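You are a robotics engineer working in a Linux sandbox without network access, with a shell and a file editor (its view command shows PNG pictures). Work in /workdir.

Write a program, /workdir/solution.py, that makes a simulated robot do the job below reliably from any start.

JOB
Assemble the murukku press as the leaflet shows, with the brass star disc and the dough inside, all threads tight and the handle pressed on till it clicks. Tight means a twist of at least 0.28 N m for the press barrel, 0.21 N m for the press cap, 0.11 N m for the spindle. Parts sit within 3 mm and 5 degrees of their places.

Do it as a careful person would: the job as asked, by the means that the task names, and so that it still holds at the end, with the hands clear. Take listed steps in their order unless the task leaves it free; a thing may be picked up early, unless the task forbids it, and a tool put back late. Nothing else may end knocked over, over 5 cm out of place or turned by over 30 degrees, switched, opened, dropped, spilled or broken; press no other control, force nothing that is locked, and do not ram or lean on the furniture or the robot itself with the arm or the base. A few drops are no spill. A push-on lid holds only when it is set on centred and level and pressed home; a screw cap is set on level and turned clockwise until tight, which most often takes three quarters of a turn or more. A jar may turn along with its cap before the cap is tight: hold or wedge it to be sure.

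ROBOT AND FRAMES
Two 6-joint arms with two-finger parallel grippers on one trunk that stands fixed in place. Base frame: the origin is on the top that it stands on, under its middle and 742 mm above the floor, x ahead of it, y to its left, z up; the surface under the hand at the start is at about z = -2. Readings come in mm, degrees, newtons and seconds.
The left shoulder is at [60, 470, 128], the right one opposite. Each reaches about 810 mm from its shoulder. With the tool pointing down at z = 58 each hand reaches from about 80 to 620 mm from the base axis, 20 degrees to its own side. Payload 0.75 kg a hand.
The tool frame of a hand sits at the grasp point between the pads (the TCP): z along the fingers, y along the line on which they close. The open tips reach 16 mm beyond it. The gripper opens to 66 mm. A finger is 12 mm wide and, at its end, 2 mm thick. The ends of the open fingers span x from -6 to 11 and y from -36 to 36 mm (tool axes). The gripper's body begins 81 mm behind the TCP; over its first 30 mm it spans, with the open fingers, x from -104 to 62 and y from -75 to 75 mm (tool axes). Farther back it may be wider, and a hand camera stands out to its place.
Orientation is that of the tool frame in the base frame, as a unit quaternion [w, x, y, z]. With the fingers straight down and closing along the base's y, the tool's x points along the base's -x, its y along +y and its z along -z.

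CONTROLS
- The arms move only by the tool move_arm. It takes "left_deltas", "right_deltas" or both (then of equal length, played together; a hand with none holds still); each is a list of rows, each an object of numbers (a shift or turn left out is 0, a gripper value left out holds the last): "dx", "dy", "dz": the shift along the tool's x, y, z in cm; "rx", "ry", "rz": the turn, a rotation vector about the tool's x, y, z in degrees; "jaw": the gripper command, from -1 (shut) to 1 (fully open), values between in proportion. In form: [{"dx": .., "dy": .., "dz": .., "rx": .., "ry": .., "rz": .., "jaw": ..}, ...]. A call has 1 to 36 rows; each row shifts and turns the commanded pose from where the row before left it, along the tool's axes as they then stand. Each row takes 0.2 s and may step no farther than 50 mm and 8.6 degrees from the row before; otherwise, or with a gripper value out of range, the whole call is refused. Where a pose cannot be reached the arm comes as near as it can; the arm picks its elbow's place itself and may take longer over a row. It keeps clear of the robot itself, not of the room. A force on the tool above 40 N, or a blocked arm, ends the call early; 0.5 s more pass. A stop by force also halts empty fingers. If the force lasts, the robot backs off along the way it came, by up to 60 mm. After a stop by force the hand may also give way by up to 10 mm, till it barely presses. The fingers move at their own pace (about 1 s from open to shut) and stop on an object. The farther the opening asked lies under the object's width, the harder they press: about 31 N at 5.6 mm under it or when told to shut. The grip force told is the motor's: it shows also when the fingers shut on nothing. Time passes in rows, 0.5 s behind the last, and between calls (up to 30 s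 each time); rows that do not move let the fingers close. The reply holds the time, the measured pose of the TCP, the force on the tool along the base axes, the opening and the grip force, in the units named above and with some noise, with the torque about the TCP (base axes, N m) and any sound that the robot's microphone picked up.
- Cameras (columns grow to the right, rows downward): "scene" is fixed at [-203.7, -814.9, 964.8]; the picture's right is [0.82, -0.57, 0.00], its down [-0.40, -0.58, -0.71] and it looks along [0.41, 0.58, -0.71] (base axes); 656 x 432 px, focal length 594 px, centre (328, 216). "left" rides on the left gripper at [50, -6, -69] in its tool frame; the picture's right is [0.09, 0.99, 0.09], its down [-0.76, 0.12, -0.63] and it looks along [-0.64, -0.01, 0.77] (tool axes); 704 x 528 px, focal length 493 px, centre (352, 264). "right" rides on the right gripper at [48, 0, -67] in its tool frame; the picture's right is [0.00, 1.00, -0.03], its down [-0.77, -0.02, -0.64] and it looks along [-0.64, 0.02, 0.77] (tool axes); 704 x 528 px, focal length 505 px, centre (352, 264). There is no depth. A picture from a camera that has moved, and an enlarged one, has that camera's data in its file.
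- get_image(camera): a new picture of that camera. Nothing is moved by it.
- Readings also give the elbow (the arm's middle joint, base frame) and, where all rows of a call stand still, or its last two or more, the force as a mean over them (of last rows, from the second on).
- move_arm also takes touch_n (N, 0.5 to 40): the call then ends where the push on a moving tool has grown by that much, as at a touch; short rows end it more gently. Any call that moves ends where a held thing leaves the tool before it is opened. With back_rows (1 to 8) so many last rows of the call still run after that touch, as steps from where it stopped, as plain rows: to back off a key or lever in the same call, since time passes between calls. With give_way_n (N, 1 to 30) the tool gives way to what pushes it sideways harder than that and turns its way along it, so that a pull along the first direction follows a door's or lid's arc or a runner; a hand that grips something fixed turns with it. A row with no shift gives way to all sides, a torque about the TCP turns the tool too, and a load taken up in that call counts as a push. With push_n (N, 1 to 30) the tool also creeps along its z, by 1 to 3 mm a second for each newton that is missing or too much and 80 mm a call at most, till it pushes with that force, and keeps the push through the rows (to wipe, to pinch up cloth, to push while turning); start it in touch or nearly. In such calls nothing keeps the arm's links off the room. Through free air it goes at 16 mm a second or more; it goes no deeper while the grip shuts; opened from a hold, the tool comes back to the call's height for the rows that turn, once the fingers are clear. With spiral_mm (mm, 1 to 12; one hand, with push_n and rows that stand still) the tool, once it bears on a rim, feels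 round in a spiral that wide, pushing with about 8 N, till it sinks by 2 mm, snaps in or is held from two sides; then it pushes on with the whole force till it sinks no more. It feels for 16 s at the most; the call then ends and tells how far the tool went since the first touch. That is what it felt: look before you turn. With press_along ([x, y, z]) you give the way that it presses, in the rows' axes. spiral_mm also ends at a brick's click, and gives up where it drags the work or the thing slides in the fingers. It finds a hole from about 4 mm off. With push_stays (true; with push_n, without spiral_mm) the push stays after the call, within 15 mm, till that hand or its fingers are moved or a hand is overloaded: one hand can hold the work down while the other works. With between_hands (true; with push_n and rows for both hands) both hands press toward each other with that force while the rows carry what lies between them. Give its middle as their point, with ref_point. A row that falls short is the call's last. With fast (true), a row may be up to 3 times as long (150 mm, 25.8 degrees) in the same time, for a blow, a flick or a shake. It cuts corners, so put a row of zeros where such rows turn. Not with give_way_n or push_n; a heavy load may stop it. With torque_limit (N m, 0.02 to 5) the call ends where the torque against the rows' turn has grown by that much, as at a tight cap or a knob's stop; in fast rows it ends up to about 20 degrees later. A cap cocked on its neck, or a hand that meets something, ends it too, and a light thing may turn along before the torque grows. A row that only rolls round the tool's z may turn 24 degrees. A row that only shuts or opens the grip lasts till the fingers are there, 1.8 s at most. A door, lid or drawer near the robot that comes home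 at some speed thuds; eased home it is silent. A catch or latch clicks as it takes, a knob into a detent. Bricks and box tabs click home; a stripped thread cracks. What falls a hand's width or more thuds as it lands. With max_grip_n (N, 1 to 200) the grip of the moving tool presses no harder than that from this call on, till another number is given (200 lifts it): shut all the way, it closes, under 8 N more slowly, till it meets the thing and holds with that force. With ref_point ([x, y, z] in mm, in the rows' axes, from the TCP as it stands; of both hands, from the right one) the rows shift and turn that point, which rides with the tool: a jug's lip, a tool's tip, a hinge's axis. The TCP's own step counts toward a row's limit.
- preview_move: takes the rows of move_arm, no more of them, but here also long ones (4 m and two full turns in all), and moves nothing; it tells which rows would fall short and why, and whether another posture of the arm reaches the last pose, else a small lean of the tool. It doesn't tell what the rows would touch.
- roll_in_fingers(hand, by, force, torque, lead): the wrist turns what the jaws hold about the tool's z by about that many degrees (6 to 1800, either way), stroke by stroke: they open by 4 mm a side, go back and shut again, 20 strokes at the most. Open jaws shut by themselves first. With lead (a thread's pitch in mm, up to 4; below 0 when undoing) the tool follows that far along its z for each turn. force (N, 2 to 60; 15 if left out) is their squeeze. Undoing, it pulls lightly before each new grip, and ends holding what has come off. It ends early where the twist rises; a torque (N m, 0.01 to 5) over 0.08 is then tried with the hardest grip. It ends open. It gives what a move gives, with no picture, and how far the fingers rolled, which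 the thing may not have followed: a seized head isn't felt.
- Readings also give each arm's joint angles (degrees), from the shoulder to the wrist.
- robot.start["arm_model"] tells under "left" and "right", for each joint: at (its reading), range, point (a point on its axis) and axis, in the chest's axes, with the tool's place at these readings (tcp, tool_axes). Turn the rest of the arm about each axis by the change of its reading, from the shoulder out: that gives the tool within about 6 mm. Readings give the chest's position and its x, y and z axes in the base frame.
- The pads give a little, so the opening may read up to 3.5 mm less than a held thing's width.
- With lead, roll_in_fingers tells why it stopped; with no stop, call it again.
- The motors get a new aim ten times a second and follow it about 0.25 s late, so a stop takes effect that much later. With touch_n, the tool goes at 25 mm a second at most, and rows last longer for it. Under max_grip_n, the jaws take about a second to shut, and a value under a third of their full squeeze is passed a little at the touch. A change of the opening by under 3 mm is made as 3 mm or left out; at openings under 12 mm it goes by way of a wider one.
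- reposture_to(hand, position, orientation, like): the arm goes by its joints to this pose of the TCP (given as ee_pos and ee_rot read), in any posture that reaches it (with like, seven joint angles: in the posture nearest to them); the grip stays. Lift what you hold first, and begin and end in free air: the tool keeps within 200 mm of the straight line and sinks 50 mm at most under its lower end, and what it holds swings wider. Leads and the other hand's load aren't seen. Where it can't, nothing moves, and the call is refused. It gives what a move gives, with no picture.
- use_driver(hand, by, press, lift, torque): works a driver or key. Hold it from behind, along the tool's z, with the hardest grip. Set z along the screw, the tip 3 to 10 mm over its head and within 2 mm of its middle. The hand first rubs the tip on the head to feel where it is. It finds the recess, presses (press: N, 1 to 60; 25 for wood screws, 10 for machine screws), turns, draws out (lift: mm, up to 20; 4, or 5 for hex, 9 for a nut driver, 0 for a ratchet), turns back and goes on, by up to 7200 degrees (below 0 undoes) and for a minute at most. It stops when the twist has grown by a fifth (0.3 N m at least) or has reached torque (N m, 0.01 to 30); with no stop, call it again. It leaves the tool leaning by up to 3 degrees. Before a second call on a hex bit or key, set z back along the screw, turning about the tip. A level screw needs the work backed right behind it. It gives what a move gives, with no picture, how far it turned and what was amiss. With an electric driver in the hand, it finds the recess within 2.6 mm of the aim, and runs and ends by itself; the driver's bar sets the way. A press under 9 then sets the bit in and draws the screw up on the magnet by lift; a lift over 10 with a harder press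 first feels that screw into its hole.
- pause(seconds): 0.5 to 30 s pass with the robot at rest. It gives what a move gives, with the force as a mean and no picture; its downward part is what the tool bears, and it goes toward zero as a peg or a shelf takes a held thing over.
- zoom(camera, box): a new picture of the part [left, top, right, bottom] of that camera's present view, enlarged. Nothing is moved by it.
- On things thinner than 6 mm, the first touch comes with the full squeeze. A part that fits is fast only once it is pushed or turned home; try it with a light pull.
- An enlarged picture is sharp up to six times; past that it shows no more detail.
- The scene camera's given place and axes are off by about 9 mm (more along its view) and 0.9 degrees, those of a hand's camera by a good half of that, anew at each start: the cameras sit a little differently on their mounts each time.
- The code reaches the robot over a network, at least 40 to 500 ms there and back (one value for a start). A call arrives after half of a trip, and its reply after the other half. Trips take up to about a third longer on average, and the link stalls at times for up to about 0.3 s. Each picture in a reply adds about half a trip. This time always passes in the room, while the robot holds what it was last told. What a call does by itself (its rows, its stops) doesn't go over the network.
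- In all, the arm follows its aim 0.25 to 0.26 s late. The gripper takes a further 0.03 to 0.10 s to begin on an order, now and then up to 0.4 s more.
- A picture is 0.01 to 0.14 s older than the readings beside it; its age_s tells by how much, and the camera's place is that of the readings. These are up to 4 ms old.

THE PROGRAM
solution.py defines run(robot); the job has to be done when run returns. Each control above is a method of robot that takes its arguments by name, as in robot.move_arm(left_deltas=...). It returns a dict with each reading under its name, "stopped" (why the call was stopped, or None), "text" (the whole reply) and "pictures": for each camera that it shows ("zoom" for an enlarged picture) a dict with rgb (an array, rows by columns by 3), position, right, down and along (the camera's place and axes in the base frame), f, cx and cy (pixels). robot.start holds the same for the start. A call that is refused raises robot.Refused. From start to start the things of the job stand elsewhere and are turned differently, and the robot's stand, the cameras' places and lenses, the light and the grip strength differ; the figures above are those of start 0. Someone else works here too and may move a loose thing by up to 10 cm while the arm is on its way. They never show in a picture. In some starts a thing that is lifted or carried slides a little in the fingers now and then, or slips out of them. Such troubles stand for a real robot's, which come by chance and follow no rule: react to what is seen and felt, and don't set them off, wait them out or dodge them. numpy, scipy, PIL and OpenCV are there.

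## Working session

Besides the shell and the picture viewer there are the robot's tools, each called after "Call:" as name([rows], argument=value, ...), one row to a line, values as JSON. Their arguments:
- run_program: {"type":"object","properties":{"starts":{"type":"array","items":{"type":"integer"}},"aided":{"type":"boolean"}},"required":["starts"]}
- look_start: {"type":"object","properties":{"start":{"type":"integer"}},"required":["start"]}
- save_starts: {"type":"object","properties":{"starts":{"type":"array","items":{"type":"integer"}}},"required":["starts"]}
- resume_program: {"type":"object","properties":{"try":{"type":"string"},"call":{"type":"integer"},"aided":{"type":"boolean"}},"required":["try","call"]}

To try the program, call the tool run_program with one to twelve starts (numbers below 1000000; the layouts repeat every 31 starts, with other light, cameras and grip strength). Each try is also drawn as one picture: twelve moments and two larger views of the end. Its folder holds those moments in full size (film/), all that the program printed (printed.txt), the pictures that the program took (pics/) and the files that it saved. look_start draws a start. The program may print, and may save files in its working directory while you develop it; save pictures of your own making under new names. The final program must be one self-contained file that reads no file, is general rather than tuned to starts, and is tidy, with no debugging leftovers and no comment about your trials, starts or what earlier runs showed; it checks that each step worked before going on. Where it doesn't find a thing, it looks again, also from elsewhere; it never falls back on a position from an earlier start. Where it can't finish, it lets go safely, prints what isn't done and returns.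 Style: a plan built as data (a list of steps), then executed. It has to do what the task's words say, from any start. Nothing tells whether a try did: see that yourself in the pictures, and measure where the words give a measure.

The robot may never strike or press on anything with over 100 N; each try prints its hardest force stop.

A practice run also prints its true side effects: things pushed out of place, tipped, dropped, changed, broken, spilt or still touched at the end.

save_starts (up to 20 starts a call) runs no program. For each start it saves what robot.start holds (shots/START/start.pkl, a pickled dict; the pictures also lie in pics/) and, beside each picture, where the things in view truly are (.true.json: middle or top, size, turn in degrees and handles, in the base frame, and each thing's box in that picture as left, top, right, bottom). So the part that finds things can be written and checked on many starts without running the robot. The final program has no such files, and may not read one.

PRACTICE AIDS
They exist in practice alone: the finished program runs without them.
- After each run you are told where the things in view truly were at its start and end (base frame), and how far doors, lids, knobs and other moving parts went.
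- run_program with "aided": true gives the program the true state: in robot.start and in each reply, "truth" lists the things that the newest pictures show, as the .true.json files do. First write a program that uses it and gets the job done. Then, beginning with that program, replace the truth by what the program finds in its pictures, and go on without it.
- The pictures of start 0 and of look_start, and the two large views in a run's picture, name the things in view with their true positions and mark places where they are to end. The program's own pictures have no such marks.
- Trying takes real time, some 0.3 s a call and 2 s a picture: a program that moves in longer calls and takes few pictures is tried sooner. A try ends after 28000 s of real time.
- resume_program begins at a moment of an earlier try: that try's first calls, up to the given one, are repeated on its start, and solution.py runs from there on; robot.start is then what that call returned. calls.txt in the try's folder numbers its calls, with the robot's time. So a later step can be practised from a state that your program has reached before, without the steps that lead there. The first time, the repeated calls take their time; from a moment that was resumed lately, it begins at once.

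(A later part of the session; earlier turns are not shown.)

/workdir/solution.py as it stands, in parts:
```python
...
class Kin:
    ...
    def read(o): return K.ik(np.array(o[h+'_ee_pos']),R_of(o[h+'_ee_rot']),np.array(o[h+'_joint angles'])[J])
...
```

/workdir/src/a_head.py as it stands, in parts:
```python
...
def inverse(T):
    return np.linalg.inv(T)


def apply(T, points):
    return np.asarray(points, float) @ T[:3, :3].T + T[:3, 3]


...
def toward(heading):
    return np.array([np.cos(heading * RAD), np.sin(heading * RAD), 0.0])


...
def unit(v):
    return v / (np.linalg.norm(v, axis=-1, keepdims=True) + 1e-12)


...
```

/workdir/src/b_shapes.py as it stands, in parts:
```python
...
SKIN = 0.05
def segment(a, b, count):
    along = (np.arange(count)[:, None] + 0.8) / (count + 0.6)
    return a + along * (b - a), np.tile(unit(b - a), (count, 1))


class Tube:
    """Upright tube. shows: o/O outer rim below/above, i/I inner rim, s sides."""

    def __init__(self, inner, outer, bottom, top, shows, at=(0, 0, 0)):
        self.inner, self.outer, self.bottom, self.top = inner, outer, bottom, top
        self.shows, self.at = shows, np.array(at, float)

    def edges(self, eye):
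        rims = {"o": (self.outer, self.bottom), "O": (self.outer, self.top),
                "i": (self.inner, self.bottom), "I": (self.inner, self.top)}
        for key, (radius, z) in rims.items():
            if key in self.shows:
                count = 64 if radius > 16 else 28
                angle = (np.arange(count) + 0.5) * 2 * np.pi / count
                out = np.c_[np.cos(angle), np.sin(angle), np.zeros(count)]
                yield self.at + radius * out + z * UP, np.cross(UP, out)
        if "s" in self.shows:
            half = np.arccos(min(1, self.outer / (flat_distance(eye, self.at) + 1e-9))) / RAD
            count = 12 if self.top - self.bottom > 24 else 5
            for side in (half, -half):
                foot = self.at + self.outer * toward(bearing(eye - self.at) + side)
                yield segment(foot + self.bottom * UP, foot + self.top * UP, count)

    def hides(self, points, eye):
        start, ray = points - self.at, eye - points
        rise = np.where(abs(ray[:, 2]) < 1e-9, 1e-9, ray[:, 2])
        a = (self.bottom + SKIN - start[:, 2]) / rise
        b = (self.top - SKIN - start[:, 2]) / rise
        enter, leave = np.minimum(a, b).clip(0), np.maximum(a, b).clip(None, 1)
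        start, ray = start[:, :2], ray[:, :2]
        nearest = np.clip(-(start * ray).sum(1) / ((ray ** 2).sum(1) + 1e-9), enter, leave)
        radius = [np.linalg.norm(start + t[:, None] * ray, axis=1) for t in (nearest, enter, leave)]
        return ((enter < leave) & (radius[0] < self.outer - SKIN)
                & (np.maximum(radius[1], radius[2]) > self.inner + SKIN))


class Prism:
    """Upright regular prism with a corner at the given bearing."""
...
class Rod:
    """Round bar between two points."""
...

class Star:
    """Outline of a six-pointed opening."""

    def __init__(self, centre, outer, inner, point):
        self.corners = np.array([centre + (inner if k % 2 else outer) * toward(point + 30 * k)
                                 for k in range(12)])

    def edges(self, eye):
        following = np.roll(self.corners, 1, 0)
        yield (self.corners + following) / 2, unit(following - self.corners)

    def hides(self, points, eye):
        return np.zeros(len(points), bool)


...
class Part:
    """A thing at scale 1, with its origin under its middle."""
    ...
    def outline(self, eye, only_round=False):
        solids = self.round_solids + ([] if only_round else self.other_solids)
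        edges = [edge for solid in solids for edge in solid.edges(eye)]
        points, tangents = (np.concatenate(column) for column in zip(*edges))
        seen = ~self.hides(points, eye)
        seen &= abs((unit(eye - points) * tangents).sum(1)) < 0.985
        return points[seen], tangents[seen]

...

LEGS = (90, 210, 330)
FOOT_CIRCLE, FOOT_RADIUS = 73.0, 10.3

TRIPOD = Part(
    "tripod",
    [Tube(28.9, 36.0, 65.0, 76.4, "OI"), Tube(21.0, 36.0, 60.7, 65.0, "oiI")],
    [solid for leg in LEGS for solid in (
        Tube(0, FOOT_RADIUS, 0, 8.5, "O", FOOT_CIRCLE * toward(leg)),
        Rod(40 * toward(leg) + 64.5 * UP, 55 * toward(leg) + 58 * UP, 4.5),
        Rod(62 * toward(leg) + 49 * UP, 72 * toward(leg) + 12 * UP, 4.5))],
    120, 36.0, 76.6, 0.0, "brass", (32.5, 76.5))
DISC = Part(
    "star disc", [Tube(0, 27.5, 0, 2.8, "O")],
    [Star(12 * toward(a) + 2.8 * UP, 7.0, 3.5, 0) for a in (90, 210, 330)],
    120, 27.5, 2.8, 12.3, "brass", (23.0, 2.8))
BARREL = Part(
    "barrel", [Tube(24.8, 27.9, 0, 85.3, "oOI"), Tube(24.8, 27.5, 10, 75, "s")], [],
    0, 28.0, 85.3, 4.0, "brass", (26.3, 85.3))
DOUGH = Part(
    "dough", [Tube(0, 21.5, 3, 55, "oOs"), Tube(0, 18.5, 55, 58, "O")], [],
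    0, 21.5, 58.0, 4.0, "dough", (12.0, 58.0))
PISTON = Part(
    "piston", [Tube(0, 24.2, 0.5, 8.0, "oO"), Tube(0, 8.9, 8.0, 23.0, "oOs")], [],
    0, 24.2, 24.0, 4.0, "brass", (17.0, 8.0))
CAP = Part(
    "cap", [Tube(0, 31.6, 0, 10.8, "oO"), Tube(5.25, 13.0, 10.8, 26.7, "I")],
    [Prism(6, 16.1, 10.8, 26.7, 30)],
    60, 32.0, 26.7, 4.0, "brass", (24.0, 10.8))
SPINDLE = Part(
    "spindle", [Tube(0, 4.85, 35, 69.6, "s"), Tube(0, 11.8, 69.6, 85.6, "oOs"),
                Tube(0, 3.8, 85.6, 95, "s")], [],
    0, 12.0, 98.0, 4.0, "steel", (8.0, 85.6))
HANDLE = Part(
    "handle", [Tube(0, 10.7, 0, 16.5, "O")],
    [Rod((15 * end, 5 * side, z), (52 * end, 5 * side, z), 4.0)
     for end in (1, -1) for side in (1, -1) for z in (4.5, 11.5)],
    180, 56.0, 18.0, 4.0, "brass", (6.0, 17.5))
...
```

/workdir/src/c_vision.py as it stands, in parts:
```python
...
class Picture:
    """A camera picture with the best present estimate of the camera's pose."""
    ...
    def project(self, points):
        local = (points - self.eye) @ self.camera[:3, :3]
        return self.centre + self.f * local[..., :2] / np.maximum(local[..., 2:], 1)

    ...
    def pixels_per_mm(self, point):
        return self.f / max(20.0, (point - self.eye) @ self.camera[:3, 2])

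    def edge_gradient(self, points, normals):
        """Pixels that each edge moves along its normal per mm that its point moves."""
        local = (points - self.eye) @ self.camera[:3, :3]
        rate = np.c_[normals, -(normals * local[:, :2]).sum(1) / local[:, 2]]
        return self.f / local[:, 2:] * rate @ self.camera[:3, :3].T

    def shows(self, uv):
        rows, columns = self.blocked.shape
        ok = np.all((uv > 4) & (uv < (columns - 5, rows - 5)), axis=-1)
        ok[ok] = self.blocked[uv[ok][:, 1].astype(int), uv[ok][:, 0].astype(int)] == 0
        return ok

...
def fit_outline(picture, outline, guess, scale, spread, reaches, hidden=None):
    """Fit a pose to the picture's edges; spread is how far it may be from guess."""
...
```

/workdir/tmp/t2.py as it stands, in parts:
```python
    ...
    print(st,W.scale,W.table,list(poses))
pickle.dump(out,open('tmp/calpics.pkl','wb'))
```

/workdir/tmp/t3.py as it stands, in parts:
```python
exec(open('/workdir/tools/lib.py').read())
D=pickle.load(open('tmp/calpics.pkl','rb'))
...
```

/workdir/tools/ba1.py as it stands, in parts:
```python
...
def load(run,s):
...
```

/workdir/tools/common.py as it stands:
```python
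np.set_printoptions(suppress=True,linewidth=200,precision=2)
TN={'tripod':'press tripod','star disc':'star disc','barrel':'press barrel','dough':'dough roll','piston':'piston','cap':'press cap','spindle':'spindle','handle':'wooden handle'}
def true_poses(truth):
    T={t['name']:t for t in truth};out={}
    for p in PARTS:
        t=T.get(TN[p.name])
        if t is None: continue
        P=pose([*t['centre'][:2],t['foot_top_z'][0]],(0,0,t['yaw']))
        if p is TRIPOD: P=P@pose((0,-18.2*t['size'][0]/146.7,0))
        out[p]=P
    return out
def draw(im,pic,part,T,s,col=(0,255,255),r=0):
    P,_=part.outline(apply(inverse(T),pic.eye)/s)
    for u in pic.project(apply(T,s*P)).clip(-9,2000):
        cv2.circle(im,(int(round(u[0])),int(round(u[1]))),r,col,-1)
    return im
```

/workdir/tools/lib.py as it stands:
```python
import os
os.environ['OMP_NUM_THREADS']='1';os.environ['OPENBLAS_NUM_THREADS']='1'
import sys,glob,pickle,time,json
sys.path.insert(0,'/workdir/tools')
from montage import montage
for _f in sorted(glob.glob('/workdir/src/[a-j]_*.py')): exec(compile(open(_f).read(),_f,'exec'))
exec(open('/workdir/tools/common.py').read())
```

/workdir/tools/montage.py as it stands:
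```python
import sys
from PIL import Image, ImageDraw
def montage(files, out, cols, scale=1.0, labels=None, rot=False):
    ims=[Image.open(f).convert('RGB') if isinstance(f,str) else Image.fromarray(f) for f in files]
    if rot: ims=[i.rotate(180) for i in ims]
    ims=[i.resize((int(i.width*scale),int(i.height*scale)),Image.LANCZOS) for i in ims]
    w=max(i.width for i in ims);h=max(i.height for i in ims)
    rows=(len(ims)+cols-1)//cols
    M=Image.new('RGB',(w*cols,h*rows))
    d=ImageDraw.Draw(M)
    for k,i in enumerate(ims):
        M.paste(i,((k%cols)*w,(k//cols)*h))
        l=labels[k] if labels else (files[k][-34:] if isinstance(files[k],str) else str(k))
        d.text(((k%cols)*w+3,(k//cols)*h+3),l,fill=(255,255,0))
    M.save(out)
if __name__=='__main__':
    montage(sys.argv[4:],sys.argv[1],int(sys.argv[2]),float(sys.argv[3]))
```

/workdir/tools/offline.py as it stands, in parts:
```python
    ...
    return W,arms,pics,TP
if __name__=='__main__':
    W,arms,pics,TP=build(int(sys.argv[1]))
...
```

View /workdir/tmp/m.png

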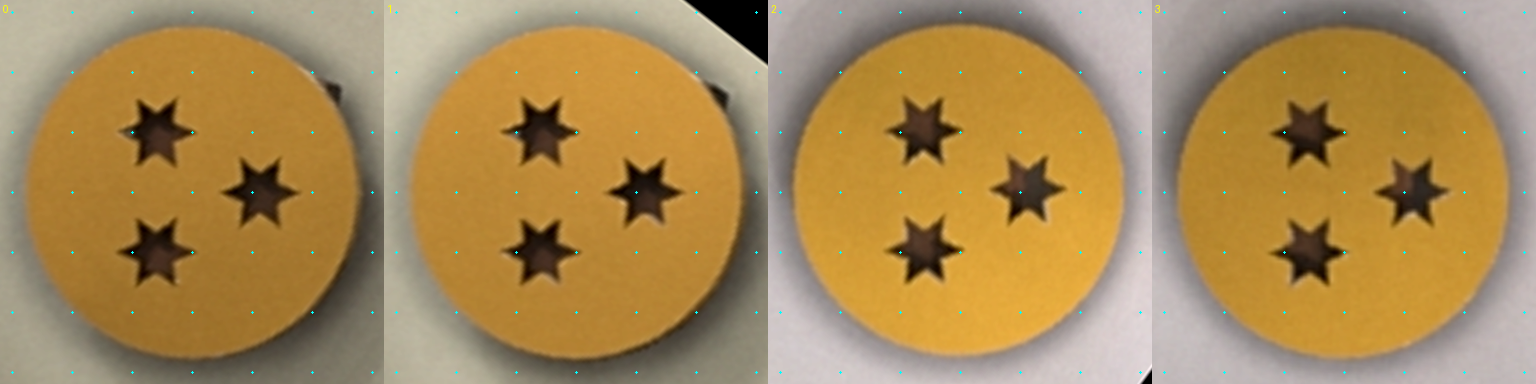

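View /workdir/tmp/m2.png

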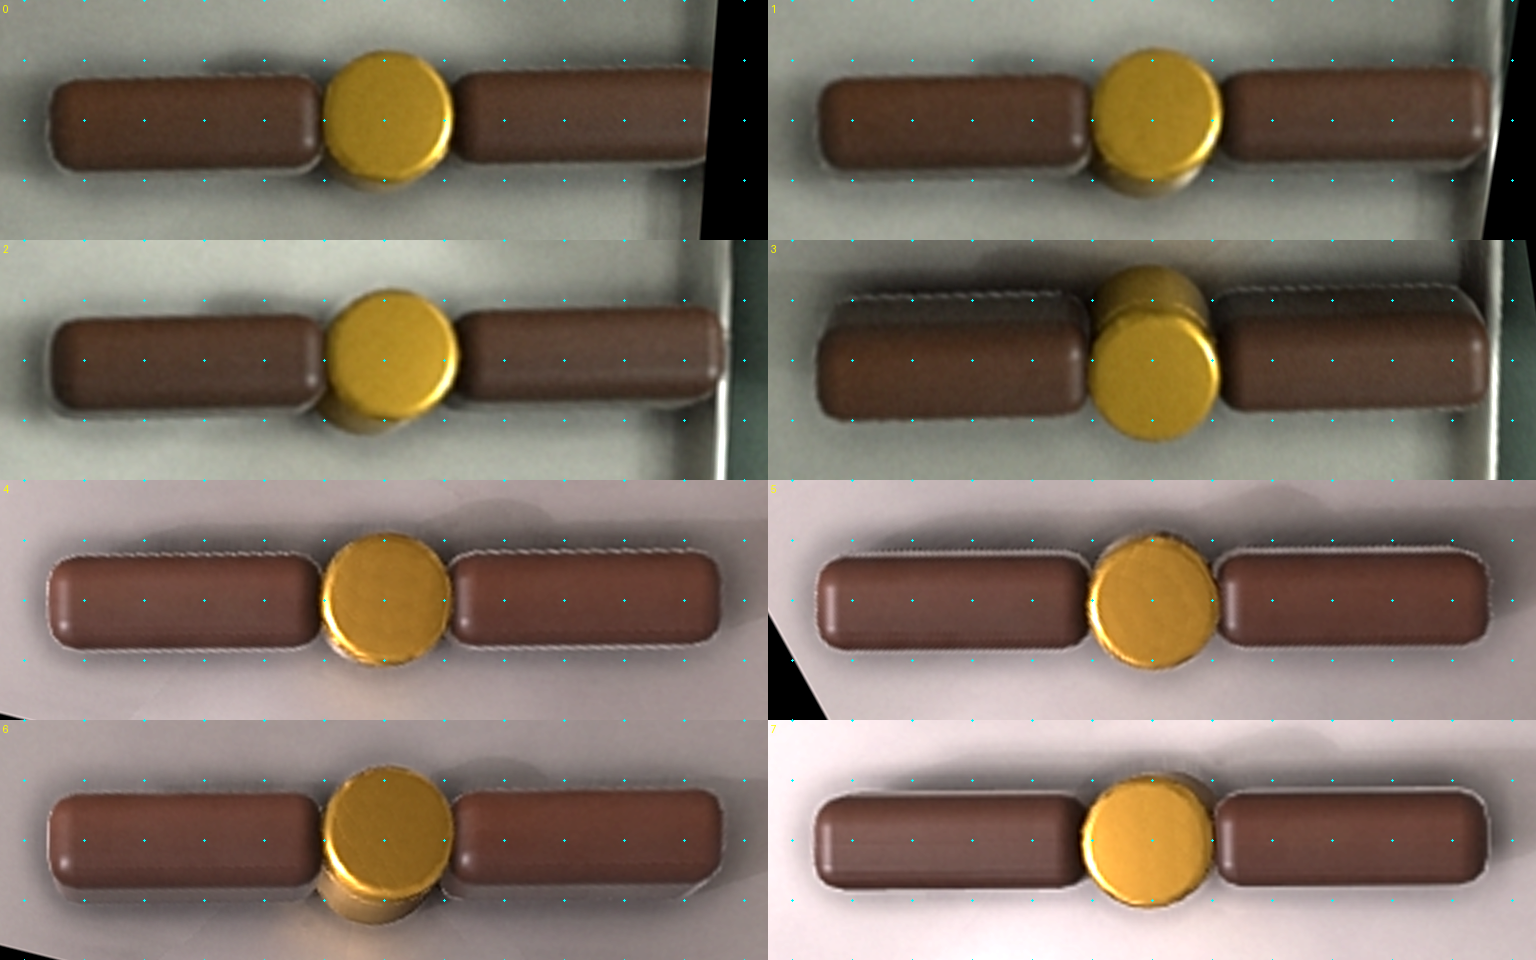

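```bash
cd /workdir && python - <<'E'
s=open('src/b_shapes.py').read()
s=s.replace('''    def __init__(self, inner, outer, bottom, top, shows, at=(0, 0, 0)):
        self.inner, self.outer, self.bottom, self.top = inner, outer, bottom, top
        self.shows, self.at = shows, np.array(at, float)
''','''    def __init__(self, inner, outer, bottom, top, shows, fillet=0.0, at=(0, 0, 0)):
        self.inner, self.outer, self.bottom, self.top = inner, outer, bottom, top
        self.shows, self.fillet, self.at = shows, fillet, np.array(at, float)
''')
s=s.replace('''                yield self.at + radius * out + z * UP, np.cross(UP, out)
''','''                points, tangents = self.at + radius * out + z * UP, np.cross(UP, out)
                if self.fillet and key in "oO":
                    points = rounded(points, out, UP if key == "O" else -UP, self.fillet, eye)[0]
                yield points, tangents
''')
s=s.replace('''class Tube:''','''def rounded(points, one, other, fillet, eye):
    """Where a rounded edge between faces with these normals shows, and if it is a silhouette."""
    facing_one = ((eye - points) * one).sum(1, keepdims=True)
    facing_other = ((eye - points) * other).sum(1, keepdims=True)
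    silhouette = facing_one * facing_other < 0
    normal = np.where(silhouette, abs(facing_other) * one + abs(facing_one) * other, one + other)
    return points + fillet * (unit(normal) - one - other), silhouette[:, 0]


class Tube:''')
s=s.replace('''        a = (self.bottom + SKIN - start[:, 2]) / rise
        b = (self.top - SKIN - start[:, 2]) / rise''','''        skin = SKIN + 0.3 * self.fillet
        a = (self.bottom + skin - start[:, 2]) / rise
        b = (self.top - skin - start[:, 2]) / rise''')
s=s.replace("(radius[0] < self.outer - SKIN)","(radius[0] < self.outer - skin)")
s=s.replace('''class Star:''','''class Block:
    """Box with rounded edges."""

    def __init__(self, centre, half, fillet):
        self.centre, self.half, self.fillet = np.array(centre, float), np.array(half, float), fillet
        self.normals = np.r_[np.eye(3), -np.eye(3)]
        self.levels = np.tile(self.half, 2) - 0.3 * fillet + self.normals @ self.centre

    def edges(self, eye):
        for axis, first, second in product(range(3), (1, -1), (1, -1)):
            along, one, other = np.roll(np.eye(3), -axis, 0) * [[1], [first], [second]]
            middle, reach = self.centre + (one + other) * self.half, along * (self.half - self.fillet)
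            points, tangents = segment(middle - reach, middle + reach, int(reach.sum() / 2) + 2)
            points, silhouette = rounded(points, one, other, self.fillet, eye)
            yield points[silhouette], tangents[silhouette]

    hides = Prism.hides


class Star:''')
open('src/b_shapes.py','w').write(s)
E
cat > tools/shapefit.py <<'E'
exec(open('/workdir/tools/lib.py').read())
def fit_shape(make,x0,views,sig=1.5,iters=6,spread=(0.5,0.5,0.3,0.2,0.2,2),reach_mm=(3,2,1.5,1,0.8,0.8)):
    """views: list of (picture,T,scale)"""
    x=np.array(x0,float);views=[list(v) for v in views];n=len(x)
    for it in range(iters):
        N=np.eye(n)/sig**2;b=(np.array(x0)-x)/sig**2;Q=[];rs=[]
        for v in views:
            p,T,s=v[:3];part=make(*x);d=p.pixels_per_mm(T[:3,3])
            r=max(2,reach_mm[min(it,len(reach_mm)-1)]*d)
            f=fit_outline(p,part.outline,T,s,spread,[r,r])
            if f is None or f.in_view<0.5 or f.quality<0.3: continue
            Q.append(f.quality);T=f.pose;eye=apply(inverse(T),p.eye)/s
            def allpts(pt):
                return np.concatenate([e[0] for so in pt.round_solids+pt.other_solids for e in so.edges(eye)])
            A=allpts(part);idx=np.linalg.norm(f.points[:,None]-A[None],axis=2).argmin(1)
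            X=apply(T,s*f.points);miss=((f.uv-p.project(X))*f.normals).sum(1);rate=p.edge_gradient(X,f.normals)
            J=[]
            for k in range(n):
                y=x.copy();y[k]+=1e-3;B=allpts(make(*y))
                J.append((((B-A)[idx]@T[:3,:3].T*s/1e-3)*rate).sum(1) if len(B)==len(A) else 0*miss)
            J=np.array(J).T;Jp=np.c_[rate,np.cross(X-T[:3,3],rate)*RAD];w=f.weights
            Npp=Jp.T@(Jp*w[:,None])+np.diag(1/np.square(spread));Nxp=J.T@(Jp*w[:,None])
            N+=J.T@(J*w[:,None])-Nxp@np.linalg.solve(Npp,Nxp.T);b+=J.T@(w*miss);rs.append(np.median(abs(miss[w>0]))/d)
        x+=np.linalg.solve(N,b)
    print(np.round(x,2),'+-',np.round(np.sqrt(np.diag(np.linalg.inv(N))),2),'q %.2f n %d med %.3f mm'%(np.mean(Q),len(Q),np.mean(rs)))
    return x
def P(r,o,per=0): return Part('x',r,o,per,30,30,0,'brass',(1,1))
if __name__=='__main__':
    D=pickle.load(open('tmp/calpics.pkl','rb'))
    PI={st:[] for st in D}
    for st in D:
        for x in D[st]['pics']:
            p=Picture(x);p.blocked=x['blocked'];PI[st].append(p)
    def V(name,sts=(2,11)): return [(p,D[st]['poses'][name],D[st]['scale']) for st in sts for p in PI[st] if p.shows(p.project(D[st]['poses'][name][None,:3,3]))[0]]
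    for sts in ((2,),(11,)):
        print('disc');fit_shape(lambda r,h,c,o,i:P([Tube(0,r,0,h,'O')],[Star(c*toward(a)+h*UP,o,i,0) for a in(0,120,240)]),[27.5,2.8,11.4,6.7,3.1],V('star disc',sts))
        print('handle');fit_shape(lambda r,h,f,c,z,a,b,d,g:P([Tube(0,r,0,h,'O',f)],[Block((e*c,0,z),(a,b,d),g) for e in(1,-1)]),[11,18,1.5,33.5,8,22.5,8,8,4],V('handle',sts))
        print('tripod');fit_shape(lambda ri,ro,t,l,rl,bo,f,fc,fr,fh,ff,a1,z1,a2,z2,a3,a4,rr:P([Tube(ri,ro,bo,t,'oOI',f),Tube(rl,ri,bo,l,'iI')],[so for leg in LEGS for so in(Tube(0,fr,0,fh,'O',ff,fc*toward(leg)),Rod(a1*toward(leg)+z1*UP,a2*toward(leg)+z2*UP,rr),Rod(a3*toward(leg)+47*UP,a4*toward(leg)+12*UP,rr))]),[28.9,36.3,76.6,65,21,60.7,1,73,10.3,8.5,1.5,40,63,55,56,62,71,4.5],V('tripod',sts))
        print('cap');fit_shape(lambda r,h,f,ri,t,c:P([Tube(0,r,0,h,'oO',f),Tube(ri,13,h,t,'I')],[Prism(6,c,h,t,30)]),[31.8,11,0.7,5.25,26.8,16.1],V('cap',sts))
        print('piston');fit_shape(lambda r,h,f,k,t,g:P([Tube(0,r,0,h,'oO',f),Tube(0,k,h,t,'Os',g),Tube(0,k,h,h+1,'o')],[]),[24.3,8,0.5,9,24,1.5],V('piston',sts))
        print('dough');fit_shape(lambda r,h,f:P([Tube(0,r,0,h,'oOs',f)],[]),[21.5,58,3],V('dough',sts))
        print('barrel');fit_shape(lambda ri,ro,t,rs:P([Tube(ri,ro,0,t,'oOI'),Tube(ri,rs,10,75,'s')],[]),[24.8,27.9,85.3,27.95],V('barrel',sts))
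        print('spindle');fit_shape(lambda r,a,b,rh,rp,f:P([Tube(0,r,35,a,'s'),Tube(0,rh,a,b,'oOs'),Tube(0,rp,b,98,'Os',f)],[]),[4.85,69.6,85.6,11.8,3.8,1.5],V('spindle',sts))
E
python tools/shapefit.py
```

```text
disc
[27.55  2.75 11.52  6.77  3.25] +- [0.05 0.41 0.05 1.35 0.65] q 0.99 n 9 med 0.055 mm
handle
[10.74 17.13  0.39 32.82  9.36 22.57  7.55  9.07  4.76] +- [0.07 0.45 0.34 0.12 0.46 0.14 0.06 0.27 0.38] q 0.89 n 14 med 0.181 mm
tripod
[28.82 36.05 76.5  65.24 20.93 61.07 -0.1  72.14 10.7   7.04  0.59 39.71 62.2  54.84 55.5  60.31 70.87  4.72] +- [0.04 0.07 0.19 0.2  0.04 0.2  0.23 0.09 0.13 0.26 0.54 1.38 0.65 1.38 0.65 0.16 0.17 0.04] q 0.88 n 9 med 0.155 mm
cap
[31.64 11.6   0.68  5.19 27.12 16.11] +- [0.04 0.13 0.18 0.03 0.1  0.02] q 0.89 n 23 med 0.128 mm
piston
[24.22  6.85 -0.19  8.93 21.8   0.57] +- [0.05 0.17 0.2  0.05 0.18 0.24] q 0.92 n 15 med 0.094 mm
dough
[21.54 56.24  4.19] +- [0.03 0.25 0.21] q 0.72 n 20 med 0.147 mm
barrel
[24.84 27.94 85.34 27.95] +- [0.02 0.03 0.13 1.5 ] q 0.95 n 22 med 0.085 mm
spindle
[ 4.91 69.16 85.2  11.83  3.43  2.58] +- [0.05 0.16 0.12 0.03 0.07 0.28] q 0.74 n 14 med 0.165 mm
disc
[27.47  2.62 11.51  6.79  3.28] +- [0.03 0.19 0.03 1.35 0.65] q 0.97 n 25 med 0.070 mm
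handle
[10.69 16.64  0.22 32.91  8.34 22.6   7.47  9.69  4.78] +- [0.08 0.42 0.36 0.11 0.43 0.12 0.05 0.23 0.31] q 0.95 n 14 med 0.127 mm
tripod
[28.87 36.07 76.5  65.25 20.96 60.86 -0.03 72.12 10.75  7.2   0.65 39.66 62.19 54.86 55.63 60.36 70.87  4.77] +- [0.04 0.06 0.15 0.16 0.03 0.16 0.17 0.07 0.09 0.21 0.4  1.38 0.63 1.38 0.63 0.14 0.15 0.03] q 0.91 n 14 med 0.143 mm
cap
[31.75 11.5   0.71  5.3  27.14 16.1 ] +- [0.04 0.13 0.19 0.03 0.1  0.03] q 0.93 n 23 med 0.121 mm
piston
[24.2   7.25 -0.05  8.93 21.98  0.5 ] +- [0.04 0.16 0.17 0.03 0.17 0.18] q 0.94 n 18 med 0.075 mm
dough
[21.5  56.81  4.61] +- [0.03 0.25 0.22] q 0.72 n 20 med 0.183 mm
barrel
[24.81 27.97 85.16 27.95] +- [0.02 0.03 0.11 1.5 ] q 0.95 n 23 med 0.125 mm
spindle
[ 4.8  69.29 85.24 11.82  3.42  2.59] +- [0.05 0.13 0.1  0.02 0.06 0.24] q 0.80 n 18 med 0.170 mm
```

```bash
cd /workdir && python - <<'E'
s=open('src/b_shapes.py').read()
a=s.index('LEGS = ');b=s.index('PARTS = ')
s=s[:a]+'''LEGS = (90, 210, 330)
FOOT_CIRCLE, FOOT_RADIUS = 72.1, 10.7

TRIPOD = Part(
    "tripod", [Tube(28.85, 36.05, 61.0, 76.5, "oOI"), Tube(20.95, 28.85, 61.0, 65.25, "iI")],
    [solid for leg in LEGS for solid in (
        Tube(0, FOOT_RADIUS, 0, 7.1, "O", 0.6, FOOT_CIRCLE * toward(leg)),
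        Rod(39.7 * toward(leg) + 62.2 * UP, 54.8 * toward(leg) + 55.6 * UP, 4.75),
        Rod(60.3 * toward(leg) + 47 * UP, 70.9 * toward(leg) + 12 * UP, 4.75))],
    120, 36.0, 76.5, 0.0, "brass", (32.5, 76.5))
DISC = Part(
    "star disc", [Tube(0, 27.5, 0, 2.8, "O")],
    [Star(11.5 * toward(a) + 2.8 * UP, 6.8, 3.25, 0) for a in (0, 120, 240)],
    120, 27.5, 2.8, 12.2, "brass", (23.0, 2.8))
BARREL = Part(
    "barrel", [Tube(24.8, 27.95, 0, 85.2, "oOI"), Tube(24.8, 27.5, 10, 75, "s")], [],
    0, 28.0, 85.2, 4.0, "brass", (26.3, 85.2))
DOUGH = Part(
    "dough", [Tube(0, 21.5, 0, 57.0, "oOs", 4.2)], [],
    0, 21.5, 58.0, 4.0, "dough", (12.0, 57.5))
PISTON = Part(
    "piston", [Tube(0, 24.2, 0, 7.1, "oO"), Tube(0, 8.9, 7.1, 21.9, "oOs")], [],
    0, 24.2, 24.0, 4.0, "brass", (17.0, 7.1))
CAP = Part(
    "cap", [Tube(0, 31.7, 0, 11.5, "oO", 0.7), Tube(5.25, 13.0, 11.5, 27.1, "I")],
    [Prism(6, 16.1, 11.5, 27.1, 30)],
    60, 32.0, 27.1, 4.0, "brass", (24.0, 11.5))
SPINDLE = Part(
    "spindle", [Tube(0, 4.85, 35, 69.2, "s"), Tube(0, 11.8, 69.2, 85.2, "oOs"),
                Tube(0, 3.45, 85.2, 95, "s")], [],
    0, 12.0, 98.0, 4.0, "steel", (8.0, 85.2))
HANDLE = Part(
    "handle", [Tube(0, 10.7, 0, 16.9, "O")],
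    [Block((32.9 * end, 0, 9.0), (22.6, 7.5, 9.0), 4.8) for end in (1, -1)],
    180, 56.0, 18.0, 4.0, "brass", (6.0, 17.5))
'''+s[b:]
open('src/b_shapes.py','w').write(s)
E
python tools/offline.py 2 | tail -14;python tools/offline.py 11 | tail -64
```

```text
star disc 9 [-6.38 -2.15  0.13 -0.04  0.05 -2.  ]
dough 3 [-6.19 -5.86  3.43  1.67  1.38 28.84]
dough 1 [ -1.34  -7.32  -8.03   3.98  -1.02 115.35]
dough 1 [ -3.37  -6.19 -11.78   2.45   1.8   99.42]
dough 1 [ -0.65  -4.24 -12.51  -4.22   2.1  -60.57]
dough 1 [   4.41  -12.28  -17.36   -4.42   -3.64 -174.38]
dough 1 [ -2.5   -5.03 -15.74  -1.49   3.85 100.7 ]
dough 1 [  5.97 -10.69 -17.91  -2.15   1.11 -11.72]
dough 1 [ -0.76   9.58 -20.17  -1.83   1.66 -70.21]
dough 1 [  4.75   0.59 -16.48  -0.1    1.35 -20.41]
tripod 2 [-13.88  -5.86   1.65  -0.28   0.21  -1.79]
dough 1 [  0.07   6.21 -22.42   1.75   2.31  25.69]
dough 1 [   7.47   13.52  -27.56   -1.17    3.05 -130.05]
dough 1 [ 11.21   4.03 -25.46   1.29   0.21 115.73]
right piston:0.98 cap:0.95 spindle:0.86 handle:1.00 | cost 92.4 s 1.080 tab -5.2 new 0  t 0.22 0.09
right cap:0.95 spindle:0.82 handle:0.98 | cost 99.9 s 1.080 tab -5.2 new 0  t 0.22 0.10
right piston:0.93 cap:0.94 spindle:0.79 handle:1.00 | cost 117.2 s 1.080 tab -5.1 new 0  t 0.22 0.11
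right piston:0.94 cap:0.91 handle:0.99 | cost 124.0 s 1.079 tab -5.1 new 0  t 0.21 0.11
right piston:0.95 cap:0.95 spindle:0.82 handle:0.71 | cost 138.0 s 1.079 tab -5.0 new 0  t 0.21 0.13
right piston:0.95 cap:0.94 spindle:0.84 handle:0.99 | cost 147.3 s 1.079 tab -5.2 new 0  t 0.37 0.14
right piston:0.99 cap:0.92 spindle:0.83 handle:0.99 | cost 185.2 s 1.079 tab -5.2 new 0  t 0.20 0.15
right tripod:0.86 star disc:0.64 piston:0.92 cap:0.85 spindle:0.88 handle:0.93 | cost 284.0 s 1.080 tab -4.6 new 0  t 0.40 0.16
right tripod:0.91 piston:0.95 cap:0.93 | cost 293.1 s 1.080 tab -4.7 new 0  t 0.27 0.18
right tripod:0.93 piston:0.95 cap:0.93 spindle:0.85 | cost 299.0 s 1.080 tab -4.7 new 0  t 0.27 0.18
right tripod:0.93 piston:0.97 cap:0.97 spindle:0.85 | cost 306.1 s 1.080 tab -4.6 new 0  t 0.30 0.19
right tripod:0.95 piston:0.96 cap:0.91 spindle:0.89 | cost 310.8 s 1.080 tab -4.6 new 0  t 0.26 0.20
right tripod:0.93 star disc:0.71 piston:0.93 cap:0.95 | cost 317.7 s 1.080 tab -4.7 new 1  t 0.31 1.29
right tripod:0.94 cap:0.96 spindle:0.86 | cost 319.5 s 1.080 tab -4.7 new 0  t 0.27 0.22
right piston:0.93 cap:0.94 spindle:0.88 | cost 324.5 s 1.080 tab -4.6 new 0  t 0.27 0.24
right tripod:0.94 piston:0.92 cap:0.95 | cost 332.9 s 1.080 tab -4.6 new 0  t 0.29 0.25
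left  | cost 332.9 s 1.080 tab -4.6 new 0  t 0.07 0.00
left dough:0.69 | cost 332.5 s 1.080 tab -4.6 new 1  t 0.09 0.78
left star disc:1.00 barrel:0.89 dough:0.71 | cost 383.5 s 1.080 tab -4.7 new 2  t 0.09 2.13
left star disc:1.00 barrel:0.93 dough:0.67 | cost 428.3 s 1.079 tab -5.4 new 1  t 0.10 1.37
left star disc:1.00 barrel:0.93 dough:0.76 | cost 450.3 s 1.079 tab -4.7 new 1  t 0.09 1.43
left star disc:1.00 barrel:0.96 dough:0.69 | cost 461.6 s 1.080 tab -5.0 new 1  t 0.09 1.48
left star disc:1.00 barrel:0.98 dough:0.69 | cost 468.7 s 1.080 tab -4.9 new 1  t 0.08 1.50
left star disc:1.00 barrel:0.94 dough:0.71 | cost 472.6 s 1.080 tab -4.8 new 1  t 0.09 1.60
left star disc:1.00 barrel:0.94 dough:0.70 | cost 479.5 s 1.080 tab -4.7 new 1  t 0.09 1.69
left star disc:1.00 barrel:0.97 dough:0.76 | cost 485.7 s 1.080 tab -4.7 new 1  t 0.10 1.76
left star disc:1.00 barrel:0.97 dough:0.61 | cost 490.1 s 1.080 tab -4.9 new 1  t 0.10 1.74
left star disc:1.00 barrel:0.96 dough:0.67 | cost 495.2 s 1.080 tab -4.9 new 1  t 0.10 1.84
left star disc:1.00 barrel:0.95 dough:0.74 | cost 501.5 s 1.080 tab -5.0 new 1  t 0.09 1.82
left star disc:0.93 barrel:0.94 dough:0.66 | cost 503.7 s 1.080 tab -5.1 new 1  t 0.09 2.03
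left star disc:1.00 barrel:0.98 dough:0.73 | cost 508.3 s 1.080 tab -5.2 new 1  t 0.09 1.97
left star disc:1.00 barrel:0.96 | cost 511.2 s 1.080 tab -5.3 new 0  t 0.09 0.39
left star disc:0.98 dough:0.84 | cost 579.2 s 1.079 tab -5.1 new 0  t 0.09 0.40
left star disc:1.00 barrel:0.96 | cost 582.3 s 1.080 tab -5.2 new 0  t 0.09 0.41
left star disc:1.00 dough:0.82 | cost 641.9 s 1.080 tab -5.1 new 0  t 0.10 0.42
left star disc:0.93 barrel:0.96 | cost 646.4 s 1.080 tab -5.1 new 0  t 0.26 0.44
left star disc:1.00 barrel:0.97 dough:0.78 | cost 672.9 s 1.079 tab -5.0 new 0  t 0.10 0.43
left star disc:0.99 barrel:0.93 | cost 680.3 s 1.079 tab -5.0 new 0  t 0.09 0.44
[ 8.77 -0.28 -0.19 -3.6   1.69 -1.71 -2.78 15.76  0.88  0.33  0.16  0.15 -0.04 -0.12  0.15  0.03  0.01]
[  5.21  -0.03  -0.43  -2.04  -1.29   1.87   2.78 -15.76  -0.77  -0.32  -0.03   0.15  -0.01   0.16  -0.14  -0.01   0.01]
cap 23 [-5.17  9.53  0.25 -0.06  0.04  4.57]
spindle 19 [ 0.84  9.79  1.57 -0.05 -0.17 11.04]
star disc 2 [-45.49  -9.89   2.9    0.04   0.04 -10.26]
barrel 19 [-45.83 -27.51   2.06  -0.01   0.11 165.79]
dough 1 [-36.45 -26.65   1.91   0.01  -0.04  43.97]
piston 18 [ -9.65  -0.9    1.92  -0.14  -0.13 142.4 ]
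handle 14 [ 0.79 -0.53  0.54 -0.1   0.04  4.56]
tripod 9 [-23.64   5.31   0.66  -0.02  -0.05   4.45]
star disc 1 [-45.58  -3.42   0.26   2.94  -0.55  36.21]
dough 1 [-28.19 -25.06 -12.12   0.58  -7.8  139.65]
star disc 20 [-45.1   -9.6    1.89  -0.17   0.4   -7.89]
dough 1 [-27.31 -14.35 -19.55   3.23  -0.85  92.32]
dough 1 [-27.26 -24.26 -17.72   1.12   1.85 -69.5 ]
dough 1 [-35.03 -26.54 -12.7    1.05  -2.69 123.68]
dough 1 [-20.82 -25.26 -14.14   1.16  -1.12 116.72]
dough 1 [-37.86 -25.37 -15.25  -1.22  -0.54  68.88]
dough 1 [-35.7  -28.78 -13.33   0.21   1.27 -74.08]
dough 1 [-29.86 -34.9  -18.66   0.29   3.22  68.95]
dough 1 [-35.69 -25.85 -19.59   1.05   2.58  93.03]
dough 1 [-30.83 -21.28 -13.66   2.65   2.09  86.2 ]
dough 1 [-30.64 -31.37 -15.14  -2.97   2.57 -88.65]
dough 1 [-34.63 -26.08 -14.27  -3.75  -0.47 -89.25]
dough 1 [-26.12 -34.1  -14.58  -0.72   2.14  56.76]
dough 4 [-36.54 -26.73   0.62  -4.16   0.79 -71.28]
```

```bash
cd /workdir && python - <<'E'
s=open('src/b_shapes.py').read()
s=s.replace('''                    points = rounded(points, out, UP if key == "O" else -UP, self.fillet, eye)[0]
''','''                    points, silhouette = rounded(points, out, UP if key == "O" else -UP, self.fillet, eye)
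                    sharp = silhouette | (self.fillet < 1)
                    points, tangents = points[sharp], tangents[sharp]
''')
s=s.replace('Tube(0, 21.5, 0, 57.0, "oOs", 4.2)','Tube(0, 21.5, 0, 58.0, "oOs", 4.0)')
open('src/b_shapes.py','w').write(s)
E
cat > tmp/t4.py <<'E'
__name__='x'
exec(open('/workdir/tools/shapefit.py').read())
D=pickle.load(open('tmp/calpics.pkl','rb'))
PI={st:[] for st in D}
for st in D:
    for x in D[st]['pics']:
        p=Picture(x);p.blocked=x['blocked'];PI[st].append(p)
def V(name,sts=(2,11)): return [(p,D[st]['poses'][name],D[st]['scale']) for st in sts for p in PI[st] if p.shows(p.project(D[st]['poses'][name][None,:3,3]))[0]]
for sts in ((2,),(11,)):
    print('dough');fit_shape(lambda r,h,f:P([Tube(0,r,0,h,'oOs',f)],[]),[21.5,58,3],V('dough',sts))
    print('piston');fit_shape(lambda r,h,k,t,g:P([Tube(0,r,0,h,'oO'),Tube(0,k,h,t,'Os',g),Tube(0,k,h,h+1,'o')],[]),[24.3,8,9,24,2],V('piston',sts))
ims=[]
for p,T,s in V('dough')[::3][:12]:
    c=p.project(apply(T,30*UP));k=3
    M=np.array([[k,0,200-k*c[0]],[0,k,200-k*c[1]]]);im=cv2.warpAffine(p.rgb,M,(400,400),flags=cv2.INTER_CUBIC)
    pts,_=DOUGH.outline(apply(inverse(T),p.eye)/s)
    for u in (p.project(apply(T,s*pts))-c)*k+200: cv2.circle(im,(int(round(u[0])),int(round(u[1]))),1,(0,255,255),-1)
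    ims.append(im)
montage(ims,'tmp/m.png',4)
E
python tmp/t4.py
```

```text
dough
[21.53 56.75  4.64] +- [0.03 0.43 0.33] q 0.92 n 20 med 0.123 mm
piston
[24.25  6.94  8.92 23.45  2.57] +- [0.03 0.15 0.03 0.81 1.03] q 0.92 n 15 med 0.088 mm
dough
[21.49 57.59  5.25] +- [0.03 0.33 0.29] q 0.91 n 22 med 0.175 mm
piston
[24.21  7.26  8.94 23.08  2.06] +- [0.02 0.15 0.03 0.71 0.94] q 0.94 n 18 med 0.071 mm
```

View /workdir/tmp/m.png

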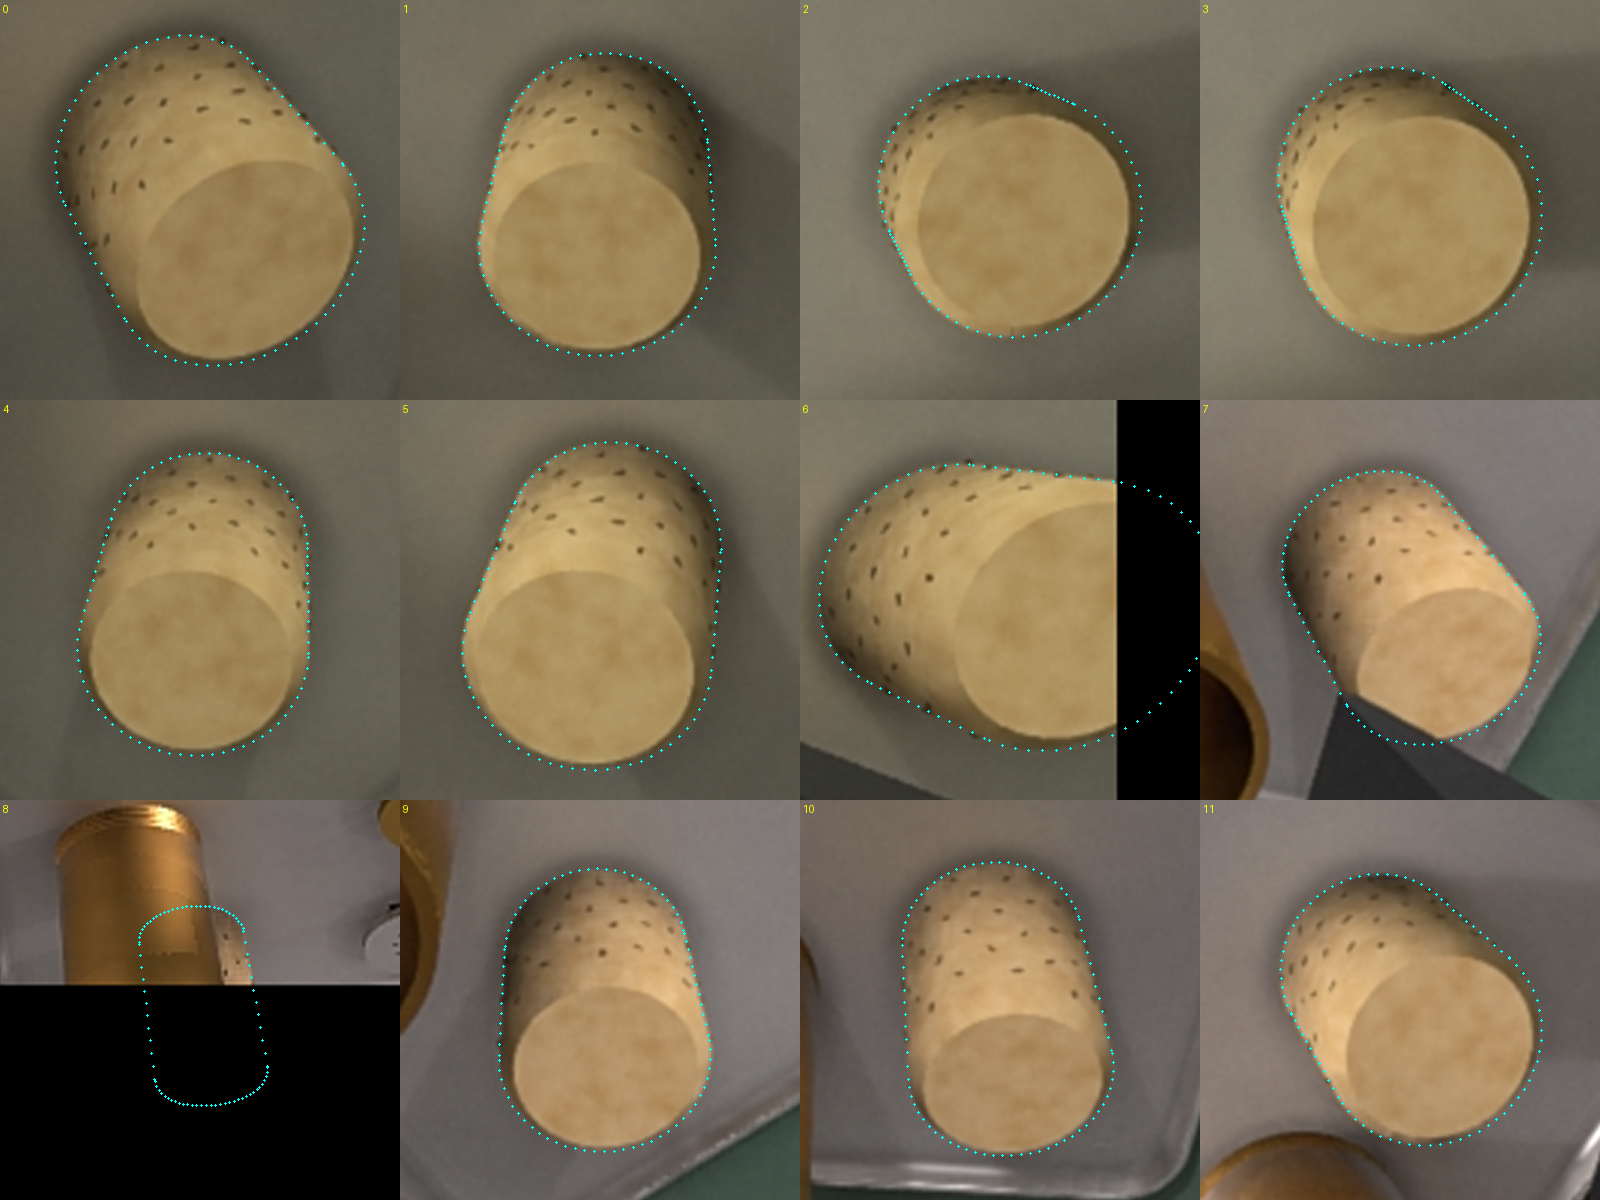

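```bash
cd /workdir && python - <<'E'
s=open('tmp/t4.py').read()
a=s.index("    print('dough')");b=s.index("ims=[]")
s=s[:a]+"    print('dough');fit_shape(lambda r,f,rt,h:P([Tube(0,r,0,50,'os',f),Tube(0,rt,50,h,'O')],[]),[21.5,5,18,58],V('dough',sts))\n"
open('tmp/t4.py','w').write(s)
E
python tmp/t4.py
```

```text
dough
[21.52  4.59 18.52 58.01] +- [0.04 0.35 0.02 0.22] q 0.93 n 20 med 0.077 mm
dough
[21.48  4.69 18.48 58.01] +- [0.04 0.33 0.02 0.19] q 0.93 n 20 med 0.094 mm
```

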